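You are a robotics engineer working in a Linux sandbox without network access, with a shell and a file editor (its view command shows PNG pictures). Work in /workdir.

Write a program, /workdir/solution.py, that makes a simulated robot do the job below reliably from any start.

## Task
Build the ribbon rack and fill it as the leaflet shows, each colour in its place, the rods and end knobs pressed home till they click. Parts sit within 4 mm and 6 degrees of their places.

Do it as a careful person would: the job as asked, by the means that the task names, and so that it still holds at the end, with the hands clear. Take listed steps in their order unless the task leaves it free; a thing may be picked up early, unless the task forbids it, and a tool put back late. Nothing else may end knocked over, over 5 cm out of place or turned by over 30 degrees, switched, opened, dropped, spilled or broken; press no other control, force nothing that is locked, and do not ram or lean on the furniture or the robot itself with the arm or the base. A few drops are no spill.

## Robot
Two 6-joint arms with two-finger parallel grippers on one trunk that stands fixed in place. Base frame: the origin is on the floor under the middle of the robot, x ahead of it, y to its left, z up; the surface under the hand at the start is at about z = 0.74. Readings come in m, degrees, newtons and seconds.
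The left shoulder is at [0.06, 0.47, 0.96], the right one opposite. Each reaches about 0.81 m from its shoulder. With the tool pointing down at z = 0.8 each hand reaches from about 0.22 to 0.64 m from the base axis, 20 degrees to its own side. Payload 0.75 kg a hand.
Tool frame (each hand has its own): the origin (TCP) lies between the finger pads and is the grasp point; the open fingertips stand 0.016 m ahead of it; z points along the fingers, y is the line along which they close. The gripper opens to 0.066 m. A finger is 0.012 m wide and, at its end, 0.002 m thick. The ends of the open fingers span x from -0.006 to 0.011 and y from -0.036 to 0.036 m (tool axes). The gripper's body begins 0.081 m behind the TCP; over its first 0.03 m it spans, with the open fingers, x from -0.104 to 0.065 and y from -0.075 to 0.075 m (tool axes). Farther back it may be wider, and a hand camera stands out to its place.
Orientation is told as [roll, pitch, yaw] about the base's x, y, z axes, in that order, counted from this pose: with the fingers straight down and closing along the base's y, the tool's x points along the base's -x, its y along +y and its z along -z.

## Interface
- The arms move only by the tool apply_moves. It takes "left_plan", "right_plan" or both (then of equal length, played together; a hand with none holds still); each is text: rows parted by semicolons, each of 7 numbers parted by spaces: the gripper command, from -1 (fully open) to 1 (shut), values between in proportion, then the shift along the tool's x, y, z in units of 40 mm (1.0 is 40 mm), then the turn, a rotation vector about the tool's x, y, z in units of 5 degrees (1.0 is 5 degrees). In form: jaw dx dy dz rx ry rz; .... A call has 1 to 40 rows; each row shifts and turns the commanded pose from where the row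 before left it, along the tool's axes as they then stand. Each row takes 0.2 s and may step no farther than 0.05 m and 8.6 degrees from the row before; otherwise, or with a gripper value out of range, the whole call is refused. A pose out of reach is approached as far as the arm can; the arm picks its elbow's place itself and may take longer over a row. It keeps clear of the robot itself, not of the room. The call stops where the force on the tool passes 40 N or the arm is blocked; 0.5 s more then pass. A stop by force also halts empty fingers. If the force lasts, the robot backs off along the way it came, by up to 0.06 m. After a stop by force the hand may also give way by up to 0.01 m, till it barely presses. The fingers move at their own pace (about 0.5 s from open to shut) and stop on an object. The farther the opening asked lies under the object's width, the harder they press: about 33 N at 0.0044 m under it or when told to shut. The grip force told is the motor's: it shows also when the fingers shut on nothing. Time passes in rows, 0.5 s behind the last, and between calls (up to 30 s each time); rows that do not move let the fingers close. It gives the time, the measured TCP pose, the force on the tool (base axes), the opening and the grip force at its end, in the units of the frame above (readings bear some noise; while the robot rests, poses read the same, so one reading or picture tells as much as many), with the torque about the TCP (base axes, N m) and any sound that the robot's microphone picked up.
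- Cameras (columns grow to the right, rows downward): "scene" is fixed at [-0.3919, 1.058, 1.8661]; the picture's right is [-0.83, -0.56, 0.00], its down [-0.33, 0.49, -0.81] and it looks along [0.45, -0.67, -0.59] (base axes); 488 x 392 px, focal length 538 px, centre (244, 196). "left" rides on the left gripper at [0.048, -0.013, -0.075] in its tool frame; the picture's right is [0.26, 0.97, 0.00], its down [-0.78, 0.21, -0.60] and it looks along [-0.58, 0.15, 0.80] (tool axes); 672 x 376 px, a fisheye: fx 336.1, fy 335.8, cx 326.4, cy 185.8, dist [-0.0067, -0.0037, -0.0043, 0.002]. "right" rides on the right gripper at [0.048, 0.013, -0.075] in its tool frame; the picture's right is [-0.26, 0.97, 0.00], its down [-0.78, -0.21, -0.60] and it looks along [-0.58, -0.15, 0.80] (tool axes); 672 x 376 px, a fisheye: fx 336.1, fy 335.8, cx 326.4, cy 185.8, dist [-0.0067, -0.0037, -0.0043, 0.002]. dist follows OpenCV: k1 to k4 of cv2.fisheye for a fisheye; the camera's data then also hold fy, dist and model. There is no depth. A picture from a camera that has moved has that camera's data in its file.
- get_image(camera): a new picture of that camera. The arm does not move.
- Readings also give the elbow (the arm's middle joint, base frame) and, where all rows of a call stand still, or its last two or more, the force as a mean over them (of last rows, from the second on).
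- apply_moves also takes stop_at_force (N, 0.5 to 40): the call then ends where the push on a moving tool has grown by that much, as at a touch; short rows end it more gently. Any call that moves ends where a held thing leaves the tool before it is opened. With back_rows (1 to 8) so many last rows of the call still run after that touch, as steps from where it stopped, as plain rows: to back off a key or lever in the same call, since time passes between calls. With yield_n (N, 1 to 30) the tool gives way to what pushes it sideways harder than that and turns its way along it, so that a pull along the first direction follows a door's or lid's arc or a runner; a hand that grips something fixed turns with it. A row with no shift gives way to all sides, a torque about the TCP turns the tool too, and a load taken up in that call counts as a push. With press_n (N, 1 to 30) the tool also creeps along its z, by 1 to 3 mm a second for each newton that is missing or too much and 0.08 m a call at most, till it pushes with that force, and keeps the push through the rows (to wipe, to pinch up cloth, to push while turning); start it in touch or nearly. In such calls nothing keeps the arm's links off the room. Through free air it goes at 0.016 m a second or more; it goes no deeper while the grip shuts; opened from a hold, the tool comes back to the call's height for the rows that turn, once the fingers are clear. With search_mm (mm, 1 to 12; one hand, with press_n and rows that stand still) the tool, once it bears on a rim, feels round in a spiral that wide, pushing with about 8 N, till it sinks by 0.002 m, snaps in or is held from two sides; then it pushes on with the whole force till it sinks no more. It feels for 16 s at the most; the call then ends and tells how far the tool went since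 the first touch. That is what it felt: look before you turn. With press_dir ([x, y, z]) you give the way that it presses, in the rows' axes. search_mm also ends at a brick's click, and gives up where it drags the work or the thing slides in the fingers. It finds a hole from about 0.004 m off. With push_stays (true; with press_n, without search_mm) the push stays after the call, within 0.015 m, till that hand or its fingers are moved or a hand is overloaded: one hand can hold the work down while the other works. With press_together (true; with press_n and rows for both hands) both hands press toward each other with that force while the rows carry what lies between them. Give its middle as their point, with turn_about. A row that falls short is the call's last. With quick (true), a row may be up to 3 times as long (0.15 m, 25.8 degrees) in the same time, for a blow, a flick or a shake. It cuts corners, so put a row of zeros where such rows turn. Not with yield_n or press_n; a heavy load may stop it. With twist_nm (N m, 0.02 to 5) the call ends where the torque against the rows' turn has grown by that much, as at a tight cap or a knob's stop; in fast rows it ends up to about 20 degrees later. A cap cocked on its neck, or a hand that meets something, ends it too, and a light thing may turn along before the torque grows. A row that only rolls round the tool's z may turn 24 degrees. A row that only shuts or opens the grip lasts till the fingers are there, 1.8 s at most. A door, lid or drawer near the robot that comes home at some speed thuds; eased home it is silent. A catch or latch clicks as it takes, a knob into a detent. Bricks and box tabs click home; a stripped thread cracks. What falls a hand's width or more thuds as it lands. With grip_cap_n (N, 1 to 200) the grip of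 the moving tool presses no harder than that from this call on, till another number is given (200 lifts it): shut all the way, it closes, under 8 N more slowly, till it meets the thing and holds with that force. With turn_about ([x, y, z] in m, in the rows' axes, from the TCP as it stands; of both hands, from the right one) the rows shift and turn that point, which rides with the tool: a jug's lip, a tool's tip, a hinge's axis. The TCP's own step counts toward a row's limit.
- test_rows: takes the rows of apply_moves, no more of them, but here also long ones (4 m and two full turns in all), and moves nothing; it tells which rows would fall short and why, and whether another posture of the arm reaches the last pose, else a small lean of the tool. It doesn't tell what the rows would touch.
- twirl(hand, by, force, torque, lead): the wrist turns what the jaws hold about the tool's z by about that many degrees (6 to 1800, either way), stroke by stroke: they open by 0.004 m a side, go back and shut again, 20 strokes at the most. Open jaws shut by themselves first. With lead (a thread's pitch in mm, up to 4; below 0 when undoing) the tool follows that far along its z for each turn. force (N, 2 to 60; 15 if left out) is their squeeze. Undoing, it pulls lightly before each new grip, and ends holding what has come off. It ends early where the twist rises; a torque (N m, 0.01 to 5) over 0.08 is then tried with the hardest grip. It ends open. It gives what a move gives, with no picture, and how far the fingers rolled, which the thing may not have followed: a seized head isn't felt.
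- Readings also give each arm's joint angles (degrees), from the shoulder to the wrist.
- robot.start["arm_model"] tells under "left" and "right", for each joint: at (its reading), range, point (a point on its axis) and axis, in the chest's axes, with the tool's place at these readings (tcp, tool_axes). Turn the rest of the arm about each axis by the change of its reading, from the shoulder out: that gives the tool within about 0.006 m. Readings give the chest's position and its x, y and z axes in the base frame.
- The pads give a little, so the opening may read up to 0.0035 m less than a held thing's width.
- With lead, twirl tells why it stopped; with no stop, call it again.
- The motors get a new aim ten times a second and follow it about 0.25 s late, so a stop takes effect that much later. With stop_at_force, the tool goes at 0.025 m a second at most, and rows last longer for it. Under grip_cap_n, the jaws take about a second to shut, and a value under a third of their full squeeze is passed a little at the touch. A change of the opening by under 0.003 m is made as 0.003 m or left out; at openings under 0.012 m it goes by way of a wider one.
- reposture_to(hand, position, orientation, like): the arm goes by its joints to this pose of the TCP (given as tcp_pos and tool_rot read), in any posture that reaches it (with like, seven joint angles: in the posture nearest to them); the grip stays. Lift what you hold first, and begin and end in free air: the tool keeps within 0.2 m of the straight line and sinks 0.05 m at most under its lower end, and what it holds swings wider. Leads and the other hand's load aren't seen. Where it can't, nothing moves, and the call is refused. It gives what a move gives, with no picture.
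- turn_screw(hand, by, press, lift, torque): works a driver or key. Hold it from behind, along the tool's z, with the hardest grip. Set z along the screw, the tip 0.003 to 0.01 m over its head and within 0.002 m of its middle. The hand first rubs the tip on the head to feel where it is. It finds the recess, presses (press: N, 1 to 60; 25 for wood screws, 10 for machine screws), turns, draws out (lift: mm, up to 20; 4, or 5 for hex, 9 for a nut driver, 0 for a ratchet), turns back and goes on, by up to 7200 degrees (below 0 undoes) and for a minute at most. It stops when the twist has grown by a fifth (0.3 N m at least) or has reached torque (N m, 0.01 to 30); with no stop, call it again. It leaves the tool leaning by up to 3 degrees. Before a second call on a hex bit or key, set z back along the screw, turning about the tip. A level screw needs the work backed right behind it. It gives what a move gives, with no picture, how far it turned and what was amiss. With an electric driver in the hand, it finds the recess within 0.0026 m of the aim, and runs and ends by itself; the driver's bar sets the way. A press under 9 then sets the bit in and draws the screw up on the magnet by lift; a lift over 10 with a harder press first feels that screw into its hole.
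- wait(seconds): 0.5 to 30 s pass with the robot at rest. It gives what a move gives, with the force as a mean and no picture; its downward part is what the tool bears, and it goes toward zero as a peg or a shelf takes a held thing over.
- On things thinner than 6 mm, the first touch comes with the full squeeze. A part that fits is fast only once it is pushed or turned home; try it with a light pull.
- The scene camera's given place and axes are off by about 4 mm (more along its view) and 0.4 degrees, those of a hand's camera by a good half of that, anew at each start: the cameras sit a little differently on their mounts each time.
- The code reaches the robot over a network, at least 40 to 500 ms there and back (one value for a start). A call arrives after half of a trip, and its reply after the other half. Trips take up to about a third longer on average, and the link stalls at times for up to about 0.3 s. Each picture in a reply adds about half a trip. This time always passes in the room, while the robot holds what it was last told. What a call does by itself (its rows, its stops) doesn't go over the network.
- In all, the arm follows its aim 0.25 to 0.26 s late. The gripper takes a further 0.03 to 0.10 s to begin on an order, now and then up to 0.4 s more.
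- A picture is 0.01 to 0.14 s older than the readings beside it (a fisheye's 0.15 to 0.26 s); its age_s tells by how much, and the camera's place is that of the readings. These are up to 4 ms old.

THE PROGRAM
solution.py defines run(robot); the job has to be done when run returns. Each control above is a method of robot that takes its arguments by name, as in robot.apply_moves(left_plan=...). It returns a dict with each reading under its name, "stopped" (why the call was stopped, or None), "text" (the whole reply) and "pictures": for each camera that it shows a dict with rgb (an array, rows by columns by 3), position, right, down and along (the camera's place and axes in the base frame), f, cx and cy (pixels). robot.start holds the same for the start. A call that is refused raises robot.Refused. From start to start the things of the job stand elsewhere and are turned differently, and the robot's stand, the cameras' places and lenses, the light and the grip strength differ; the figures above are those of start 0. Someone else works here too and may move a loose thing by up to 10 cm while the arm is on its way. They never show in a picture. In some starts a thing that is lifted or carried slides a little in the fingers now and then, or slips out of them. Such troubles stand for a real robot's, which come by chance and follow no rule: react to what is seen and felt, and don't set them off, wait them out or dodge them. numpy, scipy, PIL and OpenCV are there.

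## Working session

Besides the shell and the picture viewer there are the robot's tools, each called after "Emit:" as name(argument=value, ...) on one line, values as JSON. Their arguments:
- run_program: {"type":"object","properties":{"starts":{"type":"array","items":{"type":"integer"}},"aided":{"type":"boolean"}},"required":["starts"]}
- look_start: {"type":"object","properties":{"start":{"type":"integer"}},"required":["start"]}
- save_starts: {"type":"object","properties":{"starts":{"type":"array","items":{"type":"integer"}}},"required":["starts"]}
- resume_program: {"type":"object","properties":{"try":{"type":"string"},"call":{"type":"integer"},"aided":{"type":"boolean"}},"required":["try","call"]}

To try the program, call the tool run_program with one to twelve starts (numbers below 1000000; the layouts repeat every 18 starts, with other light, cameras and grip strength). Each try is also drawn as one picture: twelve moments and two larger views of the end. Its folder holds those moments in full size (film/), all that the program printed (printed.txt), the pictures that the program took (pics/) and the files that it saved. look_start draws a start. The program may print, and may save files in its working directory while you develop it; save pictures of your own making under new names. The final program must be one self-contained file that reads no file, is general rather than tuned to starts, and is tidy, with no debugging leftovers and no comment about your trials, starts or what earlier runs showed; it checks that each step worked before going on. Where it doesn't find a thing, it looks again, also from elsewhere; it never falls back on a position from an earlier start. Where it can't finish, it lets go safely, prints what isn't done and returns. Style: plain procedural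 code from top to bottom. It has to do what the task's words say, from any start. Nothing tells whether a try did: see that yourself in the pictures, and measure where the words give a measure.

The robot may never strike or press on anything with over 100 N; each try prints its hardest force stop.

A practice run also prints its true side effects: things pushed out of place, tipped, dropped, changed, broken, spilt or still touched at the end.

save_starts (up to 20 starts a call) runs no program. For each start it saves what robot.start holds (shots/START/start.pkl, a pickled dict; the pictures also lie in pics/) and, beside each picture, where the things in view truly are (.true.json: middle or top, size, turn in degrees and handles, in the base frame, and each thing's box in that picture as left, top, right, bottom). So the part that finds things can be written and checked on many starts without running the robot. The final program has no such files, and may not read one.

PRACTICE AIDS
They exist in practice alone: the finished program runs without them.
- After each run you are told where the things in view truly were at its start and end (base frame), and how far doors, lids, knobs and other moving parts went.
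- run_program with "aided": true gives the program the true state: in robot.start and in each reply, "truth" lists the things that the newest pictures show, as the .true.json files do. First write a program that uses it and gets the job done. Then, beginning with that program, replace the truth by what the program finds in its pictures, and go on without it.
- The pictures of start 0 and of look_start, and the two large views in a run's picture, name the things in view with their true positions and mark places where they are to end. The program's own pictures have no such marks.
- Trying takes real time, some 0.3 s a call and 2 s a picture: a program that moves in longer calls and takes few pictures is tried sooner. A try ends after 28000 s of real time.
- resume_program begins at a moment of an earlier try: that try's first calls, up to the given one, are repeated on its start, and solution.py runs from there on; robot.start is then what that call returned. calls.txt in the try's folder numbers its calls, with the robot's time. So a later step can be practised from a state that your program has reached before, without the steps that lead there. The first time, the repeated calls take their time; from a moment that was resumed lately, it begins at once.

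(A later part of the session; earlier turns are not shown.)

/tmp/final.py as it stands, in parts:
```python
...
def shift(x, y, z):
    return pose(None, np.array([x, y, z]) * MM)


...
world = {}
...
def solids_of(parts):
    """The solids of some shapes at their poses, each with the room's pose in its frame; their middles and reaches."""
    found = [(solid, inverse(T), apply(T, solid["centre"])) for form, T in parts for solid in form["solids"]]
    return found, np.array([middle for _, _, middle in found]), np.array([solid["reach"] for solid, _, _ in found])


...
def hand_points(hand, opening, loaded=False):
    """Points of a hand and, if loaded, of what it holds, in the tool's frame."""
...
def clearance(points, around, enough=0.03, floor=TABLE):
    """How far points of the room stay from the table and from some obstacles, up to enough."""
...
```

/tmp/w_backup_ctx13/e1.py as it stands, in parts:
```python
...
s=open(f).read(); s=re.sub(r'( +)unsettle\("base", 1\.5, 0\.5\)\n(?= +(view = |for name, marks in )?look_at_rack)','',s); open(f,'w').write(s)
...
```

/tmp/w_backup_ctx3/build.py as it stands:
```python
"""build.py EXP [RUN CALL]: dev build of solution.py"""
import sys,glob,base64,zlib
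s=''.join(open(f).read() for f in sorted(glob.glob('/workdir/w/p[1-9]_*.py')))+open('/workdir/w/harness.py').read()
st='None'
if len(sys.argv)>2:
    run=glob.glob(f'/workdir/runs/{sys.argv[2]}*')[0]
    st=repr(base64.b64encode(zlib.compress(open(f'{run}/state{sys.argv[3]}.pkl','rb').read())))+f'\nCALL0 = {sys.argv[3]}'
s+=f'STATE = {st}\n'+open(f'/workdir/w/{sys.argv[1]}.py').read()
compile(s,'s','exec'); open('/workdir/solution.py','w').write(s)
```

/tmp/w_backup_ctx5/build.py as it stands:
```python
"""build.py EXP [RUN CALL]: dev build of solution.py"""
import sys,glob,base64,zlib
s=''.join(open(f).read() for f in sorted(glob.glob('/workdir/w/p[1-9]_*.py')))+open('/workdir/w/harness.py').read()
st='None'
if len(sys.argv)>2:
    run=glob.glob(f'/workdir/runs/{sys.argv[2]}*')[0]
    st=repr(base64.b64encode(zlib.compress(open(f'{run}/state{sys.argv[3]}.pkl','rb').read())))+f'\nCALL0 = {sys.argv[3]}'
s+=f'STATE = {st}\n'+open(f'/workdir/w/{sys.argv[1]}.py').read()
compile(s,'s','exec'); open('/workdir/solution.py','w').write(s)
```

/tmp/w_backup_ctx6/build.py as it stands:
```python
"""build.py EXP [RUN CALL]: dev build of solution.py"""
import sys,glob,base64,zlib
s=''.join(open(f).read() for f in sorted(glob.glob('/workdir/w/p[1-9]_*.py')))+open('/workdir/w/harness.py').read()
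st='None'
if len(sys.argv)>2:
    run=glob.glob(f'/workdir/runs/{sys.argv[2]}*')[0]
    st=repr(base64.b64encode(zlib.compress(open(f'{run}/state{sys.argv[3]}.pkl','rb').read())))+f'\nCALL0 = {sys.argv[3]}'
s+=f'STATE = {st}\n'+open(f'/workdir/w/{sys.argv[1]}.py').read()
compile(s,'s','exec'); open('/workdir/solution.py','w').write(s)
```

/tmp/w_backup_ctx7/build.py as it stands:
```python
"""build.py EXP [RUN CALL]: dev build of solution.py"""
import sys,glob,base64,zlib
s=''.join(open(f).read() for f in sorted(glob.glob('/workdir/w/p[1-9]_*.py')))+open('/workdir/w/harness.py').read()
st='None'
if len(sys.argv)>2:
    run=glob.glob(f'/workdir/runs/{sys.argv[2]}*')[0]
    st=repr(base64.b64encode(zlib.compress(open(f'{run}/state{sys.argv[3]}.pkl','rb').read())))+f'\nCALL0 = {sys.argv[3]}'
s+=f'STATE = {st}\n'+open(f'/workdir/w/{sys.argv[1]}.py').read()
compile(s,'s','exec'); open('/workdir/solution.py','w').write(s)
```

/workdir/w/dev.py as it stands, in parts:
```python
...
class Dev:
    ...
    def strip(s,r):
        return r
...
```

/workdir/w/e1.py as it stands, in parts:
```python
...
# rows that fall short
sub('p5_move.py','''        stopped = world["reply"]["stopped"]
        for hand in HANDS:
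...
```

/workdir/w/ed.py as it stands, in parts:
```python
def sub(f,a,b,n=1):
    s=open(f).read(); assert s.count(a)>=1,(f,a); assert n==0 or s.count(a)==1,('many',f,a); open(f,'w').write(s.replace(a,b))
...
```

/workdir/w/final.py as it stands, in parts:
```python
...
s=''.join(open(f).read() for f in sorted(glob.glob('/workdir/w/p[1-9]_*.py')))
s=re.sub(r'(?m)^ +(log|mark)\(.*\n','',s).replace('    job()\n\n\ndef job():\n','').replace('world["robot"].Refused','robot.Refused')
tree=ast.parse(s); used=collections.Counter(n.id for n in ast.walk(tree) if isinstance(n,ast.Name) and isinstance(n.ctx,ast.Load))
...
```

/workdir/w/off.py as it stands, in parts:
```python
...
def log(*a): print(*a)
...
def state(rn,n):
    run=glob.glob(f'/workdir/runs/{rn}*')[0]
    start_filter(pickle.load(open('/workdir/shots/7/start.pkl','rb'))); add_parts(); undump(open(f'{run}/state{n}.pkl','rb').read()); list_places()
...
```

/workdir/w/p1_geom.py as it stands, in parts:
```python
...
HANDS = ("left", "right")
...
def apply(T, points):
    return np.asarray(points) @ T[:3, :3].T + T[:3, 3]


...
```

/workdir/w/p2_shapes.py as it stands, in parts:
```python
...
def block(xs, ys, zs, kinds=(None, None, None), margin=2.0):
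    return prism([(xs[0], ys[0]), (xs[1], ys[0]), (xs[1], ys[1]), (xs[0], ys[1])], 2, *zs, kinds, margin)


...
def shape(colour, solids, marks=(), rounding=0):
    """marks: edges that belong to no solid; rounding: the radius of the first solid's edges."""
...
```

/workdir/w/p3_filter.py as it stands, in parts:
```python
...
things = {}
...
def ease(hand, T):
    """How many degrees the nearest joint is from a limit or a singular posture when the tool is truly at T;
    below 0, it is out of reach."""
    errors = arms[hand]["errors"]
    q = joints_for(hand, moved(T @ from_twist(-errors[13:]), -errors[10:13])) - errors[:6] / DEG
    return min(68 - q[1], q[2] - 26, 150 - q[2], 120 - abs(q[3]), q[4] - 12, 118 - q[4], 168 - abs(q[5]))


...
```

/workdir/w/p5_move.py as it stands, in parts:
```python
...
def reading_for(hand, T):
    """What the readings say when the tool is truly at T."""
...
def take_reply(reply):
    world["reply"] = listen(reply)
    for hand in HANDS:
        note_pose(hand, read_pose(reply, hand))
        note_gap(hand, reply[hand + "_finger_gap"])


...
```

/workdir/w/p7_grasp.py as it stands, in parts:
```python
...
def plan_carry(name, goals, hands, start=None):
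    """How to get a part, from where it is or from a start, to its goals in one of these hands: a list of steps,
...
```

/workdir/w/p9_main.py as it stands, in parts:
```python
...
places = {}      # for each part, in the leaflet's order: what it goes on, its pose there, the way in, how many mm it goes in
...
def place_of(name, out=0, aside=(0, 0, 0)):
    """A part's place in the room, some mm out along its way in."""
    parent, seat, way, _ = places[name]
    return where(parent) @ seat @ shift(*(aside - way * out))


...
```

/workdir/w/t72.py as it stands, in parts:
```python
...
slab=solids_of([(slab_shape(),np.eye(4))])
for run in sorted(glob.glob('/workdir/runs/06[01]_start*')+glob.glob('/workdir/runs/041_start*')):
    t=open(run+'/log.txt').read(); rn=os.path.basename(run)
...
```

```bash
cd /workdir/w; grep -n -i "slab\|stand" p*.py | head -30; sed -n 1,142p p1_geom.py
```

```text
p2_shapes.py:162:def stand_shape():
p2_shapes.py:163:    """The room that the leaflet's stand takes, from the middle between the mat and the tray."""
p2_shapes.py:167:def slab_shape():
p2_shapes.py:168:    """The slab on which the robot's arms stand."""
p3_filter.py:298:    background), the spacing that they stand for and the edge's rounding."""
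p4_find.py:173:                       ("stand", stand_shape())):
p4_find.py:176:    put("slab", None, np.eye(4), spread(0, 0), slab_shape())
p4_find.py:207:    around = obstacles(name, ["mat", "tray", "stand"] + family("left") + family("right"))
p6_plan.py:142:    """Whether an obstacle stands between an eye and a point, some way short of that point."""
p7_grasp.py:5:# it stands for all the grasps that the part's symmetries make of it.
p8_job.py:35:    put("stand", None, pose(None, world["middle"]), spread(0, 0))
p8_job.py:44:    """Lets both hands find the base, which tells how the arms stand to each other, be it some mm otherwise
p8_job.py:106:    """How easily the arms reach the farthest places of a rack whose base lies at B, and the nearest past the slab."""
p9_main.py:438:    """A bar that stands loose on its pegs could topple off the table, so it goes into its cradle till its turn comes."""
"""Builds the ribbon rack with two arms and their hand cameras.

Every part has a shape model. Its edges are fitted to the hand pictures, and one Kalman filter keeps the
poses of the parts together with the errors of the arms' readings. All moves aim at the filter's poses.
Lengths are in metres (in mm where a table says so), angles in degrees. Poses are 4 x 4 matrices.
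"""
import cv2
import numpy as np
from scipy.linalg import block_diag
from scipy.optimize import linear_sum_assignment
from scipy.spatial import ConvexHull

MM = 0.001
DEG = np.pi / 180
X, Y, Z = np.eye(3)
HANDS = ("left", "right")
OTHER = {"left": "right", "right": "left"}
TABLE = 0.74


# ---------------------------------------------------------------- poses

def unit(v):
    return np.asarray(v, float) / (np.linalg.norm(v) + 1e-12)


def skew(v):
    return np.array([[0, -v[2], v[1]], [v[2], 0, -v[0]], [-v[1], v[0], 0]])


def rotation(vector):
    return cv2.Rodrigues(np.array(vector, float))[0]


def turn(axis, degrees):
    return rotation(unit(axis) * degrees * DEG)


def rotation_vector(R):
    sine = np.array([R[2, 1] - R[1, 2], R[0, 2] - R[2, 0], R[1, 0] - R[0, 1]]) / 2
    angle = np.arctan2(np.linalg.norm(sine), (np.trace(R) - 1) / 2)
    return unit(sine) * angle if angle < 3 else cv2.Rodrigues(np.array(R, float))[0].ravel()


def pose(R=None, p=(0, 0, 0)):
    T = np.eye(4)
    T[:3, 3] = p
    if R is not None:
        T[:3, :3] = R
    return T


def shift(x, y, z):
    return pose(None, np.array([x, y, z]) * MM)


def moved(T, step):
    return pose(T[:3, :3], T[:3, 3] + step)


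def inverse(T):
    return pose(T[:3, :3].T, -T[:3, :3].T @ T[:3, 3])


def apply(T, points):
    return np.asarray(points) @ T[:3, :3].T + T[:3, 3]


def from_twist(twist):
    return pose(rotation(twist[3:]), twist[:3])


def to_twist(T):
    return np.r_[T[:3, 3], rotation_vector(T[:3, :3])]


def adjoint(T):
    A = np.zeros((6, 6))
    A[:3, :3] = A[3:, 3:] = T[:3, :3]
    A[:3, 3:] = skew(T[:3, 3]) @ T[:3, :3]
    return A


def blend(A, B, part):
    R = A[:3, :3] @ rotation(rotation_vector(A[:3, :3].T @ B[:3, :3]) * part)
    return pose(R, A[:3, 3] + (B[:3, 3] - A[:3, 3]) * part)


def apart(A, B):
    """Distance and angle between two poses."""
    twist = to_twist(inverse(A) @ B)
    return np.linalg.norm(twist[:3]), np.linalg.norm(twist[3:]) / DEG


def heading(T):
    return np.arctan2(T[1, 0], T[0, 0]) / DEG


def wrap(degrees):
    return (degrees + 180) % 360 - 180


# ---------------------------------------------------------------- the arms' kinematics

SIDE = {"left": -1, "right": 1}
UPPER_ARM, FOREARM, HAND_LENGTH, ARM_BEND = 0.3059, 0.3, 0.1997, 78.77
FLANGE = np.array([[0, 0, 1.0], [0, 1, 0], [-1, 0, 0]])
DOWN = np.diag([-1.0, 1, -1])


def shoulder(hand):
    return np.array([0.06, -0.47 * SIDE[hand], 0.96])


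def links(hand, q):
    """The tool's pose, and a point and the axis of each joint."""
    s = SIDE[hand]
    waist = turn(Z, s * q[0])
    elbow = shoulder(hand) + waist @ turn(Y, q[1] - ARM_BEND) @ X * UPPER_ARM
    forearm = waist @ turn(Y, q[1] + q[2] - 90)
    wrist = elbow + forearm[:, 0] * FOREARM
    rolled = forearm @ turn(X, s * q[3])
    R = rolled @ turn(Y, q[4]) @ turn(X, s * q[5]) @ FLANGE
    points = np.array([shoulder(hand), shoulder(hand), elbow, wrist, wrist, wrist])
    axes = np.array([s * Z, waist[:, 1], waist[:, 1], s * forearm[:, 0], rolled[:, 1], s * R[:, 2]])
    return pose(R, wrist + R[:, 2] * HAND_LENGTH), points, axes


def joints_for(hand, T):
    """The joint angles for a tool pose, with the elbow up and the wrist bent down."""
    s = SIDE[hand]
    wrist = T[:3, 3] - T[:3, 2] * HAND_LENGTH - shoulder(hand)
    rise = np.arcsin(wrist[2] / np.linalg.norm(wrist)) / DEG
    d = np.clip(np.linalg.norm(wrist), 0.05, UPPER_ARM + FOREARM - 1e-5)
    upper = np.arccos((UPPER_ARM ** 2 + d * d - FOREARM ** 2) / (2 * UPPER_ARM * d)) / DEG
    lower = np.arccos((FOREARM ** 2 + d * d - UPPER_ARM ** 2) / (2 * FOREARM * d)) / DEG
    waist = np.arctan2(wrist[1], wrist[0]) / DEG
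    stoop = ARM_BEND - rise - upper
    bend = 90 - stoop - rise + lower
    M = (turn(Z, waist) @ turn(Y, stoop + bend - 90)).T @ T[:3, :3] @ FLANGE.T
    return np.array([s * waist, stoop, bend, s * np.arctan2(M[1, 0], -M[2, 0]) / DEG,
                     np.arccos(np.clip(M[0, 0], -1, 1)) / DEG, s * np.arctan2(M[0, 1], M[0, 2]) / DEG])
```

```bash
cd /workdir/w; timeout 550 python3 t72.py
```

```text
041_start336 12 [388. -39.] h -6 [47. 29. 28. 27. 30. 26.] [62. 28. 31. 28. 28. 24.] roll 39 [16. 19. 12. 12.]
041_start337 13 [418. -37.] h -9 [75. 29. 31. 22. 26. 22.] [90. 28. 30. 22. 24. 19.] roll 41 [40. 53. 23. 34.]
041_start338 14 [378.  15.] h 8 [52. 38. 15. 22. 34. 18.] [67. 36. 18. 20. 35. 19.] roll 15 [37. 42. 46. 52.]
041_start339 15 [ 371. -108.] h -5 [31. 19. 25. 18. 25. 31.] [46. 18. 27. 20. 23. 29.] roll 30 [23. 19. 14. 12.]
041_start340 16 [ 361. -117.] h -13 [16. 21. 28. 23. 22. 35.] [31. 20. 28. 22. 22. 33.] roll 32 [16. 22.  5.  6.]
041_start341 17 [ 381. -136.] h -6 [40. 21. 20. 18. 23. 32.] [55. 20. 23. 20. 23. 29.] roll 30 [28. 19. 17.  9.]
041_start342 0 [396. -52.] h -9 [53. 29. 32. 26. 27. 28.] [68. 28. 30. 27. 25. 25.] roll 40 [22. 20. 10. 11.]
041_start343 1 [412. -53.] h -9 [69. 28. 31. 25. 27. 27.] [84. 27. 30. 27. 24. 25.] roll 41 [35. 21. 18. 13.]
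041_start344 2 [400. -50.] h -12 [55. 29. 31. 25. 26. 27.] [70. 27. 30. 27. 24. 25.] roll 41 [27. 16. 13.  5.]
041_start345 3 [383. -51.] h -18 [34. 30. 32. 27. 24. 28.] [49. 29. 31. 27. 26. 26.] roll 25 [46. 50. 21. 20.]
041_start346 4 [415. -58.] h -6 [74. 24. 29. 28. 23. 23.] [89. 22. 29. 27. 23. 21.] roll 50 [31. 52. 16. 39.]
041_start347 5 [368. -41.] h -17 [21. 30. 32. 28. 27. 28.] [36. 30. 33. 27. 24. 28.] roll 24 [31. 44. 18. 17.]
060_start446 14 [404.   2.] h 6 [76. 34. 19. 22. 35. 18.] [91. 33. 20. 21. 33. 19.] roll 16 [53. 53. 64. 64.]
060_start447 15 [382. -96.] h 2 [49. 17. 16. 22. 24. 27.] [64. 16. 17. 23. 24. 25.] roll 39 [14. 12. 16. 12.]
060_start450 0 [396. -54.] h -9 [53. 29. 31. 25. 28. 29.] [68. 28. 31. 27. 26. 26.] roll 40 [23. 17. 10. 11.]
060_start452 2 [404. -52.] h -9 [61. 30. 32. 26. 27. 26.] [76. 29. 30. 27. 25. 24.] roll 41 [29. 16. 14.  7.]
060_start453 3 [384. -47.] h -15 [37. 30. 31. 27. 26. 28.] [52. 30. 32. 27. 23. 26.] roll 24 [46. 47. 19. 17.]
060_start454 4 [416. -57.] h -5 [76. 24. 29. 29. 24. 25.] [91. 23. 29. 27. 22. 22.] roll 50 [31. 46. 19. 33.]
060_start455 5 [383. -51.] h -4 [45. 30. 19. 29. 28. 27.] [60. 29. 23. 29. 26. 25.] roll 29 [29. 34. 23. 29.]
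060_start456 6 [390. -45.] h -9 [47. 31. 28. 26. 30. 27.] [62. 30. 31. 28. 27. 25.] roll 40 [17. 13. 11.  5.]
060_start458 8 [403. -43.] h -11 [58. 28. 31. 25. 25. 27.] [73. 27. 29. 27. 23. 25.] roll 41 [28. 26. 12. 13.]
060_start459 9 [393. -58.] h -8 [50. 29. 29. 27. 27. 28.] [65. 28. 30. 29. 25. 25.] roll 31 [32. 33. 24. 23.]
060_start460 10 [413. -34.] h -8 [71. 28. 31. 24. 26. 23.] [86. 28. 30. 23. 23. 22.] roll 40 [36. 57. 22. 40.]
060_start461 11 [393. -37.] h -6 [53. 28. 31. 29. 29. 25.] [68. 27. 31. 27. 27. 23.] roll 39 [19. 23. 11. 16.]
061_start462 12 [382. -29.] h -5 [42. 31. 26. 27. 30. 27.] [57. 29. 29. 28. 29. 25.] roll 39 [14. 14. 10.  7.]
061_start463 13 [436. -42.] h -6 [95. 29. 31. 23. 26. 21.] [110.  27.  29.  21.  23.  20.] roll 39 [53. 58. 39. 45.]
061_start466 16 [ 361. -121.] h -11 [16. 20. 28. 21. 22. 35.] [31. 19. 28. 20. 22. 33.] roll 4 [49. 50. 39. 42.]
061_start467 17 [ 378. -139.] h -6 [37. 21. 19. 18. 23. 33.] [52. 19. 22. 19. 23. 30.] roll 40 [13.  4.  5. -5.]
061_start469 1 [415. -52.] h -9 [72. 28. 31. 25. 27. 27.] [87. 27. 30. 27. 25. 24.] roll 40 [36. 23. 19. 12.]
061_start475 7 [406. -52.] h -6 [65. 29. 27. 26. 29. 26.] [80. 28. 29. 28. 27. 24.] roll 39 [29. 18. 19. 11.]
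061_start480 12 [380. -28.] h -10 [37. 32. 31. 26. 29. 27.] [52. 31. 32. 28. 27. 25.] roll 22 [40. 37. 20. 19.]
061_start481 13 [420. -38.] h -7 [78. 29. 30. 22. 27. 22.] [93. 28. 30. 21. 25. 20.] roll 49 [35. 48. 17. 32.]
061_start484 16 [ 362. -125.] h -10 [18. 19. 27. 20. 21. 35.] [33. 17. 27. 20. 22. 33.] roll 13 [36. 42. 33. 37.]
061_start485 17 [ 379. -141.] h -4 [40. 19. 17. 18. 21. 32.] [55. 18. 20. 20. 23. 30.] roll 40 [14.  6. 10. -2.]
061_start487 1 [415. -52.] h -9 [72. 28. 31. 25. 26. 27.] [87. 27. 30. 26. 24. 25.] roll 40 [37. 22. 20. 15.]
061_start493 7 [402. -60.] h -7 [61. 29. 27. 24. 28. 28.] [76. 28. 30. 26. 26. 26.] roll 40 [26. 14. 16.  9.]
```

```bash
cd /workdir/w; sed -n 155,195p p2_shapes.py; cat off.py; grep -n "robot's body" -r /workdir/runs/06*/calls.txt /workdir/runs/06*/printed.txt 2>/dev/null | head; grep -E "==|step|TROUBLE|STOP|GIVEN" ../runs/061_start467/log.txt | sed -n 1,60p | cut -c1-200
```

```text
def tray_shape():
    rails = [block((x + s * 23 - 3.5, x + s * 23 + 3.5), (-112, 112), (6, 13)) for x in (-98, 0, 98) for s in (-1, 1)]
    return shape("plywood", [block((-150, 150), (-120, 120), (1.1, 6), (OUTLINE, OUTLINE, None), 4)] + rails)


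def stand_shape():
    """The room that the leaflet's stand takes, from the middle between the mat and the tray."""
    return shape(None, [hull([(x, y, z) for x, z in ((165, 0), (400, 0), (400, 330), (350, 330)) for y in (-250, 250)])])


def slab_shape():
    """The slab on which the robot's arms stand."""
    return shape(None, [block((-250, 185), (-600, 600), (770, 831))])


FINGER_OUTLINE = [[(9.5, 0, 15.7), (-1.4, 0, 15.7), (-11.7, 2.9, -12), (-23.3, 6.1, -45)],
                  [(8.4, 2.4, 15.5), (13.1, 12.5, -8), (18.6, 24.1, -35)]]
FINGER_BODY = [[(9.5, 0, 15.7), (-1.4, 0, 15.7), (8.4, 2.4, 15.7), (-1, 2.4, 15.7), (13.1, 12.5, -8), (-10, 12.5, -8),
                (19.5, 25, -37), (-21, 25, -37), (19.5, 5, -37), (-21, 5, -37)],
               [(x, y, z) for x, z in ((19.5, -37), (26.5, -43), (28, -52), (22, -85), (-25, -85), (-31, -50),
                                       (-21, -37)) for y in (5.5, 28)]]


def finger_shape(side, outlined):
    """A finger with its inner face at y = 0; outlined: with the edges that the hand's own camera sees."""
    mirror = np.array([1, side, 1])
    marks = []
    for outline in FINGER_OUTLINE if outlined else []:
        outline = np.array(outline) * mirror
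        for a, b in zip(outline, outline[1:]):
            out = np.cross(b - a, a - [48, 0, -75])
            out = unit(out) * np.sign(out @ (a - mirror * [5, 6, -10]))
            marks.append(straight_edge(a, b, out, out, CREASE))
    return shape("finger", [hull(np.array(corners) * mirror) for corners in FINGER_BODY], marks)


def hand_shape():
    return shape("finger", [block((-40, 30), (-75, 75), (-125, -81)), block((-110, -30), (-24, 24), (-135, -81)),
                            block((25, 65), (-25, 25), (-100, -72)), drum((0, 0, 0), Z, -230, -125, 36, sides=False)])
import sys,pickle,time,os; os.environ['OPENBLAS_NUM_THREADS']='1'; sys.path.insert(0,'/workdir/w')
from mont import mont
import glob
exec(compile(''.join(open(f).read() for f in sorted(glob.glob('/workdir/w/p[1-9]_*.py'))),'core','exec'))
np.set_printoptions(precision=2,suppress=True,linewidth=170)
def overlay(view,sc=2,text=''):
    im=cv2.resize(np.clip(view['image'][:,:,::-1],0,255).astype(np.uint8),None,fx=sc,fy=sc,interpolation=cv2.INTER_CUBIC)
    for m in view['marks'].values():
        for u0,u1,k,g in m:
            cv2.circle(im,(int((u0+.5)*sc*8-4),int((u1+.5)*sc*8-4)),9,((0,255,0) if k!=1 else (255,255,0)) if g else ((0,0,255) if k!=1 else (255,0,255)),-1,cv2.LINE_AA,3)
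    im=cv2.rotate(im,cv2.ROTATE_180); cv2.putText(im,text,(5,18),0,0.6,(0,255,255),1); return im
def sup(view): return ' '.join(f"{n.replace('finger','f').replace('spool ','s').replace(' ','')}:{c:.0f}/{s:.2f}" for n,m in view['marks'].items() for c,s in [support(m)])
class Geo:
    """collects edge residuals and solves for offsets of faces"""
    def __init__(s): s.rows=[]; s.cols={}
    def add(s,v,width=6):
        names=[n for n in v['marks'] if seen(v,n)]
        if not names: return
        e=visible_edges(v,names); eye=v['hand']+' eye'
        off,sc=edge_candidates(v,e,names,np.full(len(e['kind']),float(width)))
        sl=edge_slopes(v,e,[on(eye,n) for n in names])[1][:,:3]*MM
        for i in range(len(sc)):
            n=names[e['thing'][i]]
            if 'finger' in n or sc[i,0]<0.3 or sc[i,1]>0.7*sc[i,0]: continue
            E=things[n]['shape']['edges']; p=e['local'][i]; d=np.linalg.norm(E[:,:3]-p,axis=1); k=d.argmin(); p=p/MM; kind=n.split()[0]; row={}
            def radial():
                if kind=='bar': c=np.array([0,np.sign(p[1])*50,p[2]])
                elif kind=='upright': c=min([np.array([x,p[1],z]) for x,z in ROD_HOLES],key=lambda c:np.linalg.norm(c-p))
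                elif kind=='base': c=np.array([BAR_X,BAR_Y+np.sign(p[1]-BAR_Y)*BAR_LEGS,0])
                else: c=np.array([0,p[1],0])
                return c,unit(p-c),np.linalg.norm(p-c)
            if d[k]<1e-7: faces=[E[k,6:9],E[k,9:12]]
            else: faces=[None]
            for j,f in enumerate(faces):
                c,u,r=radial()
                if f is None or (j==1 and abs(abs(f@u)-1)<1e-4 and r<30 and (kind in('rod','knob','spool') or r<6)):
                    row[kind,'r',round(r,1)]=sl[i]@u
                    if kind in('upright','base'):
                        for a in ((0,2) if kind=='upright' else (0,1)): row[kind,'hole%.0f,%.0f'%(c[0],c[1]),'xyz'[a]]=sl[i][a]
                else:
                    g=f*np.sign(f[abs(f).argmax()]); row[kind,str(g.round(1)+0),round(g@p,1)]=sl[i]@g
            s.rows.append((row,off[i,0]))
    def solve(s,only=None):
        keys=sorted({k for r,_ in s.rows for k in r},key=str); ix={k:i for i,k in enumerate(keys)}
        A=np.zeros((len(s.rows),len(keys))); b=np.array([o for _,o in s.rows])
        for i,(r,_) in enumerate(s.rows):
            for k,x in r.items(): A[i,ix[k]]=x
        x=np.zeros(len(keys))
        for c in (5,3,2,1,.6,.6):
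            w=1/(1+((b-A@x)/c)**2)**2; H=A.T@(A*w[:,None])+np.eye(len(keys))*0.3; x=np.linalg.solve(H,A.T@(w*b))
        sd=np.sqrt(np.diag(np.linalg.inv(H))); last=None
        for k,d,e in zip(keys,x,sd):
            if e<0.6 and (not only or k[0] in only):
                if k[0]!=last: print('\n'+k[0],end=': '); last=k[0]
                print(k[1],k[2],'%+.2f'%d,end=' | ')
        print()
import zlib,types
def undump(b):
    T, A, W = pickle.loads(b)
    new = np.concatenate([np.r_[things[n]['at']] for n in T] + [np.r_[arms[h]['at']] for h in A]); old = np.concatenate([np.r_[t.pop('at')] for t in list(T.values()) + list(A.values())])
    C = np.zeros_like(world['cov']); C[np.ix_(new, new)] = W['cov'][np.ix_(old, old)]; W['cov'] = C
    for n, t in T.items():
        c = t.pop('colour'); things[n].update(t)
        if c and things[n]['shape']: things[n]['shape']['colour'] = c
    for h in A: arms[h].update(A[h])
    world.update(W)
def log(*a): print(*a)
def mark(t): pass
def state(rn,n):
    run=glob.glob(f'/workdir/runs/{rn}*')[0]
    start_filter(pickle.load(open('/workdir/shots/7/start.pkl','rb'))); add_parts(); undump(open(f'{run}/state{n}.pkl','rb').read()); list_places()
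_logs={}
def runlog(rn):
    run=glob.glob(f'/workdir/runs/{rn}*')[0]
    if run not in _logs: _logs[run]={e['n']:e for e in pickle.load(open(run+'/log.pkl','rb'))}
    return run,_logs[run]
def load(rn,n):
    "the filter as it was at picture n of a run, and the view"
    run,L=runlog(rn); e=L[n]
    start_filter(pickle.load(open('/workdir/shots/7/start.pkl','rb'))); add_parts(); undump(zlib.decompress(e['state']))
    p=dict(e['picture']); p['rgb']=cv2.imread(f'{run}/v{n:04d}.png')[:,:,::-1]
    return make_view(e['hand'],p)
def tw(T): return to_twist(T) * np.r_[[1e3] * 3, [1 / DEG] * 3]
def nextview(rn,n):
    "a later picture of a run, on the filter as it is"
    run,L=runlog(rn); e=L[n]; T,A,W=pickle.loads(zlib.decompress(e['state']))
    for h in HANDS: note_pose(h,A[h]['read']); note_gap(h,A[h]['gap'])
    p=dict(e['picture']); p['rgb']=cv2.imread(f'{run}/v{n:04d}.png')[:,:,::-1]
    return make_view(e['hand'],p)
== surveyed call 21
== secured call 23
== based call 68
step left upright merit 0.49 G [ 12.   0.  89.   0. 145.   0.] q [ 45.  14. 122. -55.  29.  90.]
== held upright call 75
== done upright call 96
step left rod 1 merit 0.75 G [ -0.  -0.   7. 110. 110. -30.] q [ 25.  48.  77.  38.  49. -91.]
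step right rod 1 merit 0.38 G [   9.  -25.    2.   48. -110. -104.] q [ 39.  20. 101.  90.  48. -51.]
== held rod 1 call 113
== done rod 1 call 140
step left rod 2 merit 0.8 G [ -0.  -0.   7. 110. 110. -30.] q [ 27.  41.  92.  43.  42. -96.]
step right rod 2 merit 0.67 G [   9.  -25.    2.   48. -110. -104.] q [ 39.  20. 101.  90.  48. -51.]
== held rod 2 call 157
== done rod 2 call 189
step left rod 3 merit 0.7 G [ -0.  -0.   7. 110. 110. -30.] q [  31.   35.  105.   50.   35. -102.]
step right rod 3 merit 0.68 G [   9.  -25.    0.   38. -104. -104.] q [ 38.  21. 102.  94.  49. -49.]
== held rod 3 call 206
== done rod 3 call 234
step right spool 6 merit 0.91 G [ -0.  -2.   1. 121. 121. -13.] q [  3.  24. 119. -19.  40. 110.]
== held spool 6 call 241
TROUBLE spool 6 the spool 6 does not line up with its place
step right spool 6 merit 1 G [  -1.    3.    1. -104.   96.  -26.] q [ 26. -24. 120.  -1.  74.   5.]
== held spool 6 call 257
TROUBLE spool 6 the spool 6 does not line up with its place
step right spool 6 merit 1 G [  -3.    4.    3. -104.   99.  -30.] q [ 29.   2. 106.   7.  69. -60.]
== held spool 6 call 279
== done spool 6 call 290
step right spool 11 merit 0.92 G [ -0.  -3.   1. 127. 127.   0.] q [-11.  37.  93.  -0.  50.  82.]
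== held spool 11 call 297
== done spool 11 call 307
step right spool 2 merit 0.41 G [ -0.  -3.   1. 127. 127.   0.] q [ -4.  12. 140.  -0.  27.  89.]
== held spool 2 call 314
== done spool 2 call 324
step right spool 9 merit 0.55 G [ -2.   6.   9. 101.  94. -32.] q [ 22.  45.  88. -48.  70. 146.]
== held spool 9 call 331
== done spool 9 call 341
step right spool 8 merit 0.64 G [   2.   -6.    9. -100.  107.   52.] q [ -38.   44.   91.   31.   82. -135.]
== held spool 8 call 348
== done spool 8 call 358
step right spool 3 merit 0.51 G [   0.    0.    6. -115.  115.   22.] q [ -30.   17.  133.   29.   43. -141.]
== held spool 3 call 365
== done spool 3 call 375
step right spool 5 merit 0.47 G [  1.   8.   8.  88.  98. -62.] q [ 29.  47.  96. -44.  86. 140.]
== held spool 5 call 382
== done spool 5 call 392
step right spool 4 merit 0.63 G [   1.    0.    6. -117.  121.   34.] q [ -36.   24.  121.   16.   56. -133.]
== held spool 4 call 399
== done spool 4 call 409
step right spool 10 merit 0.96 G [   0.    2.    1. -121.  121.   13.] q [  -8.   37.   93.   15.   52. -105.]
== held spool 10 call 416
== done spool 10 call 426
step right spool 7 merit 0.92 G [   0.    2.    2. -115.  115.   22.] q [ -23.   28.  114.   27.   49. -131.]
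== held spool 7 call 433
== done spool 7 call 443
step right spool 1 merit 0.58 G [ -0.  -2.   1. 121. 121. -13.] q [ 17.  14. 138. -21.  34. 128.]
== held spool 1 call 450
== done spool 1 call 460
step right spool 12 merit 0.64 G [ -0.   6.  10. 101. 101. -42.] q [  1.  42.  94. -54.  61. 129.]
== held spool 12 call 467
== done spool 12 call 477
```

```bash
cd /workdir/w; cat > t73.py <<'E'
from off import *
import re
def setslab(g):
    things['slab']['shape']=shape(None,[block((-250,185+g),(-600,600),(770,831+g))])
part=int(sys.argv[1])
for run in sorted(glob.glob('/workdir/runs/06[01]_start*'))[part::2]:
    t=open(run+'/log.txt').read(); rn=os.path.basename(run)
    marks=re.findall(r'== (based|done [a-z]+ ?\d*) call (\d+)',t[t.index('== based'):])
    out=[]
    for (a,n),(b,_) in zip(marks,marks[1:]):
        name=b[5:].strip()
        state(rn,int(n)); k=list(places).index(name)
        if k not in (0,1,4,5,6,7,8,16,19): continue
        res=[]
        for g in (0,8):
            setslab(g)
            goals=[place_of(name),place_of(name,places[name][3]+35)]
            steps,ready=plan_carry(name,goals,HANDS if name=='upright' else ['right'])
            if steps:
                T=goals[1]@steps[-1][2]; h=steps[-1][0]
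                setslab(0); c=min(clearance(apply(reading_for(h,P@steps[-1][2]),hand_points(h,steps[-1][1]['width'])),solids_of([(things['slab']['shape'],np.eye(4))]),0.1,0) for P in goals)*1e3
                res.append((len(steps),ready,round(min(s[1]['merit'] for s in steps),2),round(c),round(ease(h,goals[0]@steps[-1][2]))))
            else: res.append(None)
        if res[0]!=res[1]: out.append(f'{k}:{name} {res[0]}->{res[1]}')
    print(rn,int(rn[9:])%18,' | '.join(out),flush=True)
E
(timeout 560 python3 t73.py 0 > /tmp/a0.txt 2>&1 &) ; timeout 560 python3 t73.py 1 > /tmp/a1.txt 2>&1; sleep 5; cat /tmp/a0.txt /tmp/a1.txt
```

```text
060_start446 14 
060_start450 0 4:spool 6 (1, True, np.float64(0.87), 10, 21)->(1, True, np.float64(0.87), 20, 15)
060_start453 3 6:spool 2 (1, True, np.float64(0.76), 10, 21)->(1, True, np.float64(0.76), 33, 18)
060_start455 5 
060_start458 8 4:spool 6 (1, True, np.float64(0.87), 13, 22)->(1, True, np.float64(0.87), 25, 17)
060_start460 10 
061_start462 12 4:spool 6 (1, True, np.float64(0.87), 8, 19)->(1, True, np.float64(0.87), 20, 14)
061_start466 16 19:bar (1, True, np.float64(0.27), 23, 15)->(1, True, np.float64(0.5), 25, 31)
061_start469 1 
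061_start480 12 4:spool 6 (1, True, np.float64(0.87), 19, 17)->(1, True, np.float64(0.93), 20, 17) | 5:spool 11 (1, True, np.float64(0.86), 11, 17)->(1, True, np.float64(0.86), 19, 15) | 6:spool 2 (1, True, np.float64(0.74), 11, 15)->(1, True, np.float64(0.74), 35, 16)
060_start447 15 4:spool 6 (1, True, np.float64(0.96), 11, 18)->(1, True, np.float64(0.87), 49, 11) | 19:bar (2, True, np.float64(0.41), 19, 14)->(2, True, np.float64(0.37), 28, 11)
060_start452 2 4:spool 6 (1, True, np.float64(0.87), 7, 21)->(1, True, np.float64(0.87), 18, 17) | 19:bar (2, True, np.float64(0.24), 34, 21)->(2, True, np.float64(0.11), 34, 21)
060_start454 4 
060_start456 6 4:spool 6 (1, True, np.float64(0.85), 6, 22)->(1, True, np.float64(0.85), 17, 17)
060_start459 9 
060_start461 11 4:spool 6 (1, True, np.float64(0.87), 17, 20)->(1, True, np.float64(0.87), 31, 15) | 5:spool 11 (1, True, np.float64(0.71), 17, 19)->(1, True, np.float64(0.71), 32, 14)
061_start463 13 
061_start467 17 4:spool 6 (1, True, np.float64(0.91), -4, 26)->(1, True, np.float64(0.91), 8, 21)
061_start475 7 
061_start481 13 4:spool 6 (1, True, np.float64(0.93), 32, 24)->(1, True, np.float64(0.87), 37, 20)
061_start485 17 4:spool 6 (1, True, np.float64(0.91), -2, 24)->(1, True, np.float64(0.87), 31, 9)
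```

```bash
cd /workdir/w; grep -n -i "body\|reach" ../runs/061_start467/log.txt | cut -c1-330 | head -12; grep -l "robot's body" ../runs/*/log.txt; cat build.py; ls dev* x*.py | tr '\n' ' '
```

```text
334:  #242   right hand out of reach, approached as far as the arm can: row 28 (row 28: the arm would meet the robot's body; short by 0.008 m and 0.0 degrees)
337:  #244   right hand out of reach, approached as far as the arm can: row 1 (row 1: the arm would meet the robot's body; short by 0.01 m and 1.0 degrees)
340:  #246   right hand out of reach, approached as far as the arm can: row 1 (row 1: the arm would meet the robot's body; short by 0.01 m and 1.0 degrees)
343:  #248   right hand out of reach, approached as far as the arm can: row 1 (row 1: the arm would meet the robot's body; short by 0.012 m and 1.0 degrees)
346:  #250   right hand out of reach, approached as far as the arm can: row 1 (row 1: the arm would meet the robot's body; short by 0.011 m and 1.0 degrees)
359:  #259   right hand out of reach, approached as far as the arm can: row 14 (row 14: the arm would meet the robot's body; short by 0.005 m and 1.0 degrees)
362:  #261   right hand out of reach, approached as far as the arm can: row 1 (row 1: the arm would meet the robot's body; short by 0.007 m and 1.0 degrees)
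365:  #263   right hand out of reach, approached as far as the arm can: row 1 (row 1: the arm would meet the robot's body; short by 0.008 m and 1.0 degrees)
368:  #265   right hand out of reach, approached as far as the arm can: row 1 (row 1: the arm would meet the robot's body; short by 0.01 m and 1.0 degrees)
371:  #267   right hand out of reach, approached as far as the arm can: row 1 (row 1: the arm would meet the robot's body; short by 0.009 m and 1.0 degrees)
../runs/061_start467/log.txt
"""build.py EXP [RUN CALL ...]: dev build of solution.py"""
import sys,glob,base64,zlib,os,pickle
s=''.join(open(f).read() for f in sorted(glob.glob('/workdir/w/p[1-9]_*.py')))+open('/workdir/w/harness.py').read()
states={}
for rn,call in zip(sys.argv[2::2],sys.argv[3::2]):
    run=glob.glob(f'/workdir/runs/{rn}*')[0]; L={e['n']:e for e in pickle.load(open(run+'/log.pkl','rb'))}; n=int(call)
    b=open(f'{run}/state{call}.pkl','rb').read() if os.path.exists(f'{run}/state{call}.pkl') else zlib.decompress(L[n]['state'])
    while 'reply' not in L[n]: n-=1
    states[L[n]['reply']['clock']]=int(call),base64.b64encode(zlib.compress(b))
s+=f'STATES = {states!r}\n'+open(f'/workdir/w/{sys.argv[1]}.py').read()
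compile(s,'s','exec'); open('/workdir/solution.py','w').write(s)
dev.py x1.py x10.py x11.py x12.py x13.py x14.py x15.py x16.py x17.py x18.py x2.py x3.py x4.py x5.py x6.py x7.py x8.py x9.py 
```

```bash
cd /workdir/w; cat > /tmp/e.py <<'E'
from ed import *
sub('p5_move.py','''        for hand in HANDS:
            if stopped:
''','''        if cut_short and "robot's body" in world["reply"]["text"]:
            things["slab"]["pose"] = shift(10, 0, 10)      # the arms keep farther from it from now on
        for hand in HANDS:
            if stopped:
''')
E
cat ed.py; PYTHONPATH=. python3 /tmp/e.py; cat x11.py; cat harness.py; python3 - <<'E'
s=open('/workdir/w/final.py').read()
s=s.replace(""".replace('world["robot"].Refused','robot.Refused')""","")
open('/workdir/w/final.py','w').write(s)
E
python3 final.py /tmp/final.py; python3 build.py x11 061_start467 241
```

```text
def sub(f,a,b,n=1):
    s=open(f).read(); assert s.count(a)>=1,(f,a); assert n==0 or s.count(a)==1,('many',f,a); open(f,'w').write(s.replace(a,b))
def between(f,a,b,new):
    s=open(f).read(); i=s.index(a); j=s.index(b,i) if b else len(s); open(f,'w').write(s[:i]+new+s[j:])
def main():
    list_places()
    for name in list(places):
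        if not in_place(name): install(name)
        else: things[name]["fast"] = True
    for hand in HANDS: make_room(hand)


# ---------------------------------------------------------------- dev harness
import pickle, time, traceback, base64, zlib
np.set_printoptions(precision=2, suppress=True, linewidth=200)
LOG, TXT = [], open('log.txt', 'w')
def log(*a): print(*a, file=TXT, flush=True)
def tw(T): return to_twist(T) * np.r_[[1e3] * 3, [1 / DEG] * 3]
def wtw(A, B):
    "B relative to A, in room axes"
    return np.r_[(B[:3, 3] - A[:3, 3]) * 1e3, rotation_vector(B[:3, :3] @ A[:3, :3].T) / DEG]
def sup(view): return ' '.join(f"{n.replace('finger','f').replace('spool ','s').replace(' ','').replace('left','').replace('right','')}:{c:.0f}/{s:.2f}" for n,m in view['marks'].items() for c,s in [support(m)] if 'finger' not in n or s<0.85)
def dump():
    return pickle.dumps(({n: {k: v for k, v in t.items() if k != 'shape'} | {'colour': t['shape'] and t['shape']['colour']} for n, t in things.items()}, arms, {k: v for k, v in world.items() if k not in ('robot', 'reply')}))
def undump(b):
    T, A, W = pickle.loads(b)
    new = np.concatenate([np.r_[things[n]['at']] for n in T] + [np.r_[arms[h]['at']] for h in A]); old = np.concatenate([np.r_[t.pop('at')] for t in list(T.values()) + list(A.values())])
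    C = np.zeros_like(world['cov']); C[np.ix_(new, new)] = W['cov'][np.ix_(old, old)]; W['cov'] = C
    for n, t in T.items():
        c = t.pop('colour'); things[n].update(t)
        if c: things[n]['shape']['colour'] = c
    for h in A: arms[h].update(A[h])
    world.update(W)
class Rec:
    def __init__(s, robot): s.robot = robot; s.start = robot.start; s.Refused = robot.Refused; s.n = CALL0; s.p = 0
    def __getattr__(s, name):
        def f(**kw):
            r = getattr(s.robot, name)(**kw); s.n += 1
            if name == 'get_image':
                p = dict(r['pictures'][kw['camera']]); cv2.imwrite(f'v{s.n:04d}.png', p.pop('rgb')[:, :, ::-1])
                LOG.append(dict(n=s.n, name=name, hand=kw['camera'], picture=p, truth=r.get('truth')))
            else:
                LOG.append(dict(n=s.n, name=name, kw=kw, reply={k: v for k, v in r.items() if k != 'pictures'}, aim={h: arms[h]['aim'] for h in HANDS}, ways={h: arms[h]['ways'] for h in HANDS}))
                snd = [l for l in r['text'].split('\n') if 'sound' in l.lower() or 'hear' in l.lower()]
                snd += [l for l in r['text'].split('\n') if 'out of reach' in l]
                if snd or r['stopped']: log('  #%d' % s.n, 'STOP' if r['stopped'] else '', r['stopped'] or '', *snd)
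            return r
        return f
CALL0 = 0
_make_view, _follow, _drive, _try_poses = make_view, follow, drive, try_poses
def make_view(hand, picture):
    v = _make_view(hand, picture); v['log'] = LOG[-1]; v['log']['state'] = zlib.compress(dump(), 1) if KEEP else None; return v
KEEP = True
def follow(views, names):
    r = _follow(views, names)
    for view in views: view['log']['marks'] = view['marks']; view['log']['names'] = list(names); log('  #%d' % view['log']['n'], view['hand'][0], 'see', sup(view))
    return r
def try_poses(views, name, candidates, cov):
    r = _try_poses(views, name, candidates, cov); view = views[0]; view['log']['marks'] = view['marks']; log('  #%d' % view['log']['n'], view['hand'][0], 'see try', name, len(candidates), tw(where(name)).round(), 'all %d/%.2f' % support(r.get(name, NO_MARKS)), sup(view)); return r
def drive(paths, *a, **k):
    _drive(paths, *a, **k); r = world['reply']
    for h, p in paths.items():
        log('  #%d' % world['robot'].n, h[0], 't%.0f' % r['clock'], 'n%d' % len(p), 'at', (where(h)[:3, 3] * 1e3).round(0), 'err', wtw(p[-1], where(h)).round(1) if p else '', 'F', r[h + '_wrist_force'], 'gap %.1f' % (r[h + '_finger_gap'] * 1e3), 'g', r[h + '_grip_force'])
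def mark(tag):
    n = world['robot'].n; log('==', tag, 'call', n); open(f'state{n}.pkl', 'wb').write(dump())
def run(robot):
    t = time.time(); robot = Rec(robot)
    try:
        start_arms(robot); add_parts()
        if STATES:
            robot.n, STATE = STATES[min(STATES, key=lambda c: abs(c - robot.start['clock']))]
            undump(zlib.decompress(base64.b64decode(STATE))); take_reply(robot.start)
        main()
    except Exception:
        log(traceback.format_exc()); print(traceback.format_exc()[-600:])
    finally:
        mark('end'); pickle.dump(LOG, open('log.pkl', 'wb')); print('calls', robot.n, 'real %.0f' % (time.time() - t))
unused: ['run'] twice: []
2488 lines; longest 128 over 130: 0
```

Emit:
resume_program(try="061_start467", call=241)

```text
start 467: the program ran to its end; ended at 1269 s after 419 calls; force stops 0; side effects: none; picture: runs/062_start467/film.png
truly, at the start (base frame, m): rack base middle [0.392, -0.192, 0.754], turned -176.0 degrees; rack upright middle [0.402, 0.241, 0.828], turned -3.0 degrees; ribbon spool middle [0.402, -0.476, 0.774], turned -4.0 degrees; ribbon spool middle [0.496, -0.539, 0.774], turned -4.0 degrees; ribbon spool middle [0.305, -0.469, 0.774], turned -4.0 degrees; ribbon spool middle [0.504, -0.427, 0.774], turned -4.0 degrees; ribbon spool middle [0.394, -0.588, 0.774], turned -4.0 degrees; ribbon spool middle [0.301, -0.525, 0.774], turned -4.0 degrees; ribbon spool middle [0.5, -0.483, 0.774], turned -4.0 degrees; ribbon spool middle [0.297, -0.581, 0.774], turned -4.0 degrees; ribbon spool middle [0.406, -0.42, 0.774], turned -4.0 degrees; ribbon spool middle [0.492, -0.595, 0.774], turned -4.0 degrees; ribbon spool middle [0.308, -0.413, 0.774], turned -4.0 degrees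; ribbon spool middle [0.398, -0.532, 0.774], turned -4.0 degrees; guide bar middle [0.283, 0.128, 0.768], turned -93.0 degrees; long rod middle [0.515, 0.121, 0.762], turned -3.0 degrees
truly, at the end (base frame, m): rack base middle [0.372, -0.121, 0.754], turned -97.0 degrees; rack upright middle [0.396, -0.049, 0.828], turned -7.0 degrees; ribbon spool middle [0.321, -0.067, 0.807], turned -6.0 degrees; ribbon spool middle [0.319, -0.085, 0.807], turned 173.0 degrees; ribbon spool middle [0.316, -0.103, 0.807], turned 173.0 degrees; ribbon spool middle [0.314, -0.121, 0.807], turned 173.0 degrees; ribbon spool middle [0.313, -0.139, 0.806], turned -7.0 degrees; ribbon spool middle [0.393, -0.078, 0.842], turned -7.0 degrees; ribbon spool middle [0.386, -0.131, 0.842], turned 173.0 degrees; ribbon spool middle [0.388, -0.113, 0.842], turned -7.0 degrees; ribbon spool middle [0.39, -0.095, 0.842], turned -7.0 degrees; ribbon spool middle [0.461, -0.104, 0.877], turned 173.0 degrees; ribbon spool middle [0.464, -0.087, 0.877], turned -7.0 degrees; guide bar middle [0.267, -0.117, 0.776], turned -97.0 degrees; end knob middle [0.31, -0.16, 0.808], turned 175.0 degrees; end knob middle [0.383, -0.151, 0.843], turned 173.0 degrees
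spool 6: the spool 6 does not line up with its place
calls 660 real 1996
```

```bash
cd /workdir/w; grep -E "==|step|TROUBLE|STOP|GIVEN|reach" ../runs/062_start467/log.txt | cut -c1-160 | head -24
```

```text
step right spool 6 merit 1 G [  -2.    3.    2. -104.   96.  -26.] q [  3.  18. 118. -17.  46. 107.]
== held spool 6 call 241
  #242   right hand out of reach, approached as far as the arm can: row 28 (row 28: the arm would meet the robot's body; short by 0.008 m and 0.0 degrees)
  #244   right hand out of reach, approached as far as the arm can: row 1 (row 1: the arm would meet the robot's body; short by 0.011 m and 1.0 degrees)
  #246   right hand out of reach, approached as far as the arm can: row 1 (row 1: the arm would meet the robot's body; short by 0.009 m and 1.0 degrees)
  #248   right hand out of reach, approached as far as the arm can: row 1 (row 1: the arm would meet the robot's body; short by 0.012 m and 1.0 degrees)
  #250   right hand out of reach, approached as far as the arm can: row 1 (row 1: the arm would meet the robot's body; short by 0.011 m and 1.0 degrees)
TROUBLE spool 6 the spool 6 does not line up with its place
step right spool 6 merit 1 G [  -1.    3.    1. -104.   96.  -26.] q [ 26. -24. 120.  -1.  74.   6.]
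step left spool 6 merit 0.7 G [   7.    8.    4.   64.  127. -110.] q [ 35.  39.  68.  71.  79. -11.]
step left spool 6 merit 1 G [  0. -13.   9. -91.  91.  52.] q [35. 40. 64. 66. 79. -6.]
step right spool 6 merit 0.03 G [-8.  6.  5. 95. 58. 12.] q [ 39.  23.  99.  95.  48. -89.]
== held spool 6 call 278
== done spool 6 call 288
step right spool 11 merit 0.92 G [ -0.  -3.   1. 127. 127.   0.] q [-11.  36.  93.  -0.  50.  82.]
== held spool 11 call 295
== done spool 11 call 305
step right spool 2 merit 0.41 G [ -0.  -3.   1. 127. 127.   0.] q [ -5.  12. 141.  -0.  27.  89.]
== held spool 2 call 312
== done spool 2 call 322
step right spool 9 merit 0.92 G [ -0.  -3.   1. 127. 127.   0.] q [ 3. 36. 93. -0. 50. 97.]
== held spool 9 call 329
== done spool 9 call 339
step right spool 8 merit 0.64 G [   2.   -6.    9. -100.  107.   52.] q [ -38.   44.   91.   31.   82. -136.]
```

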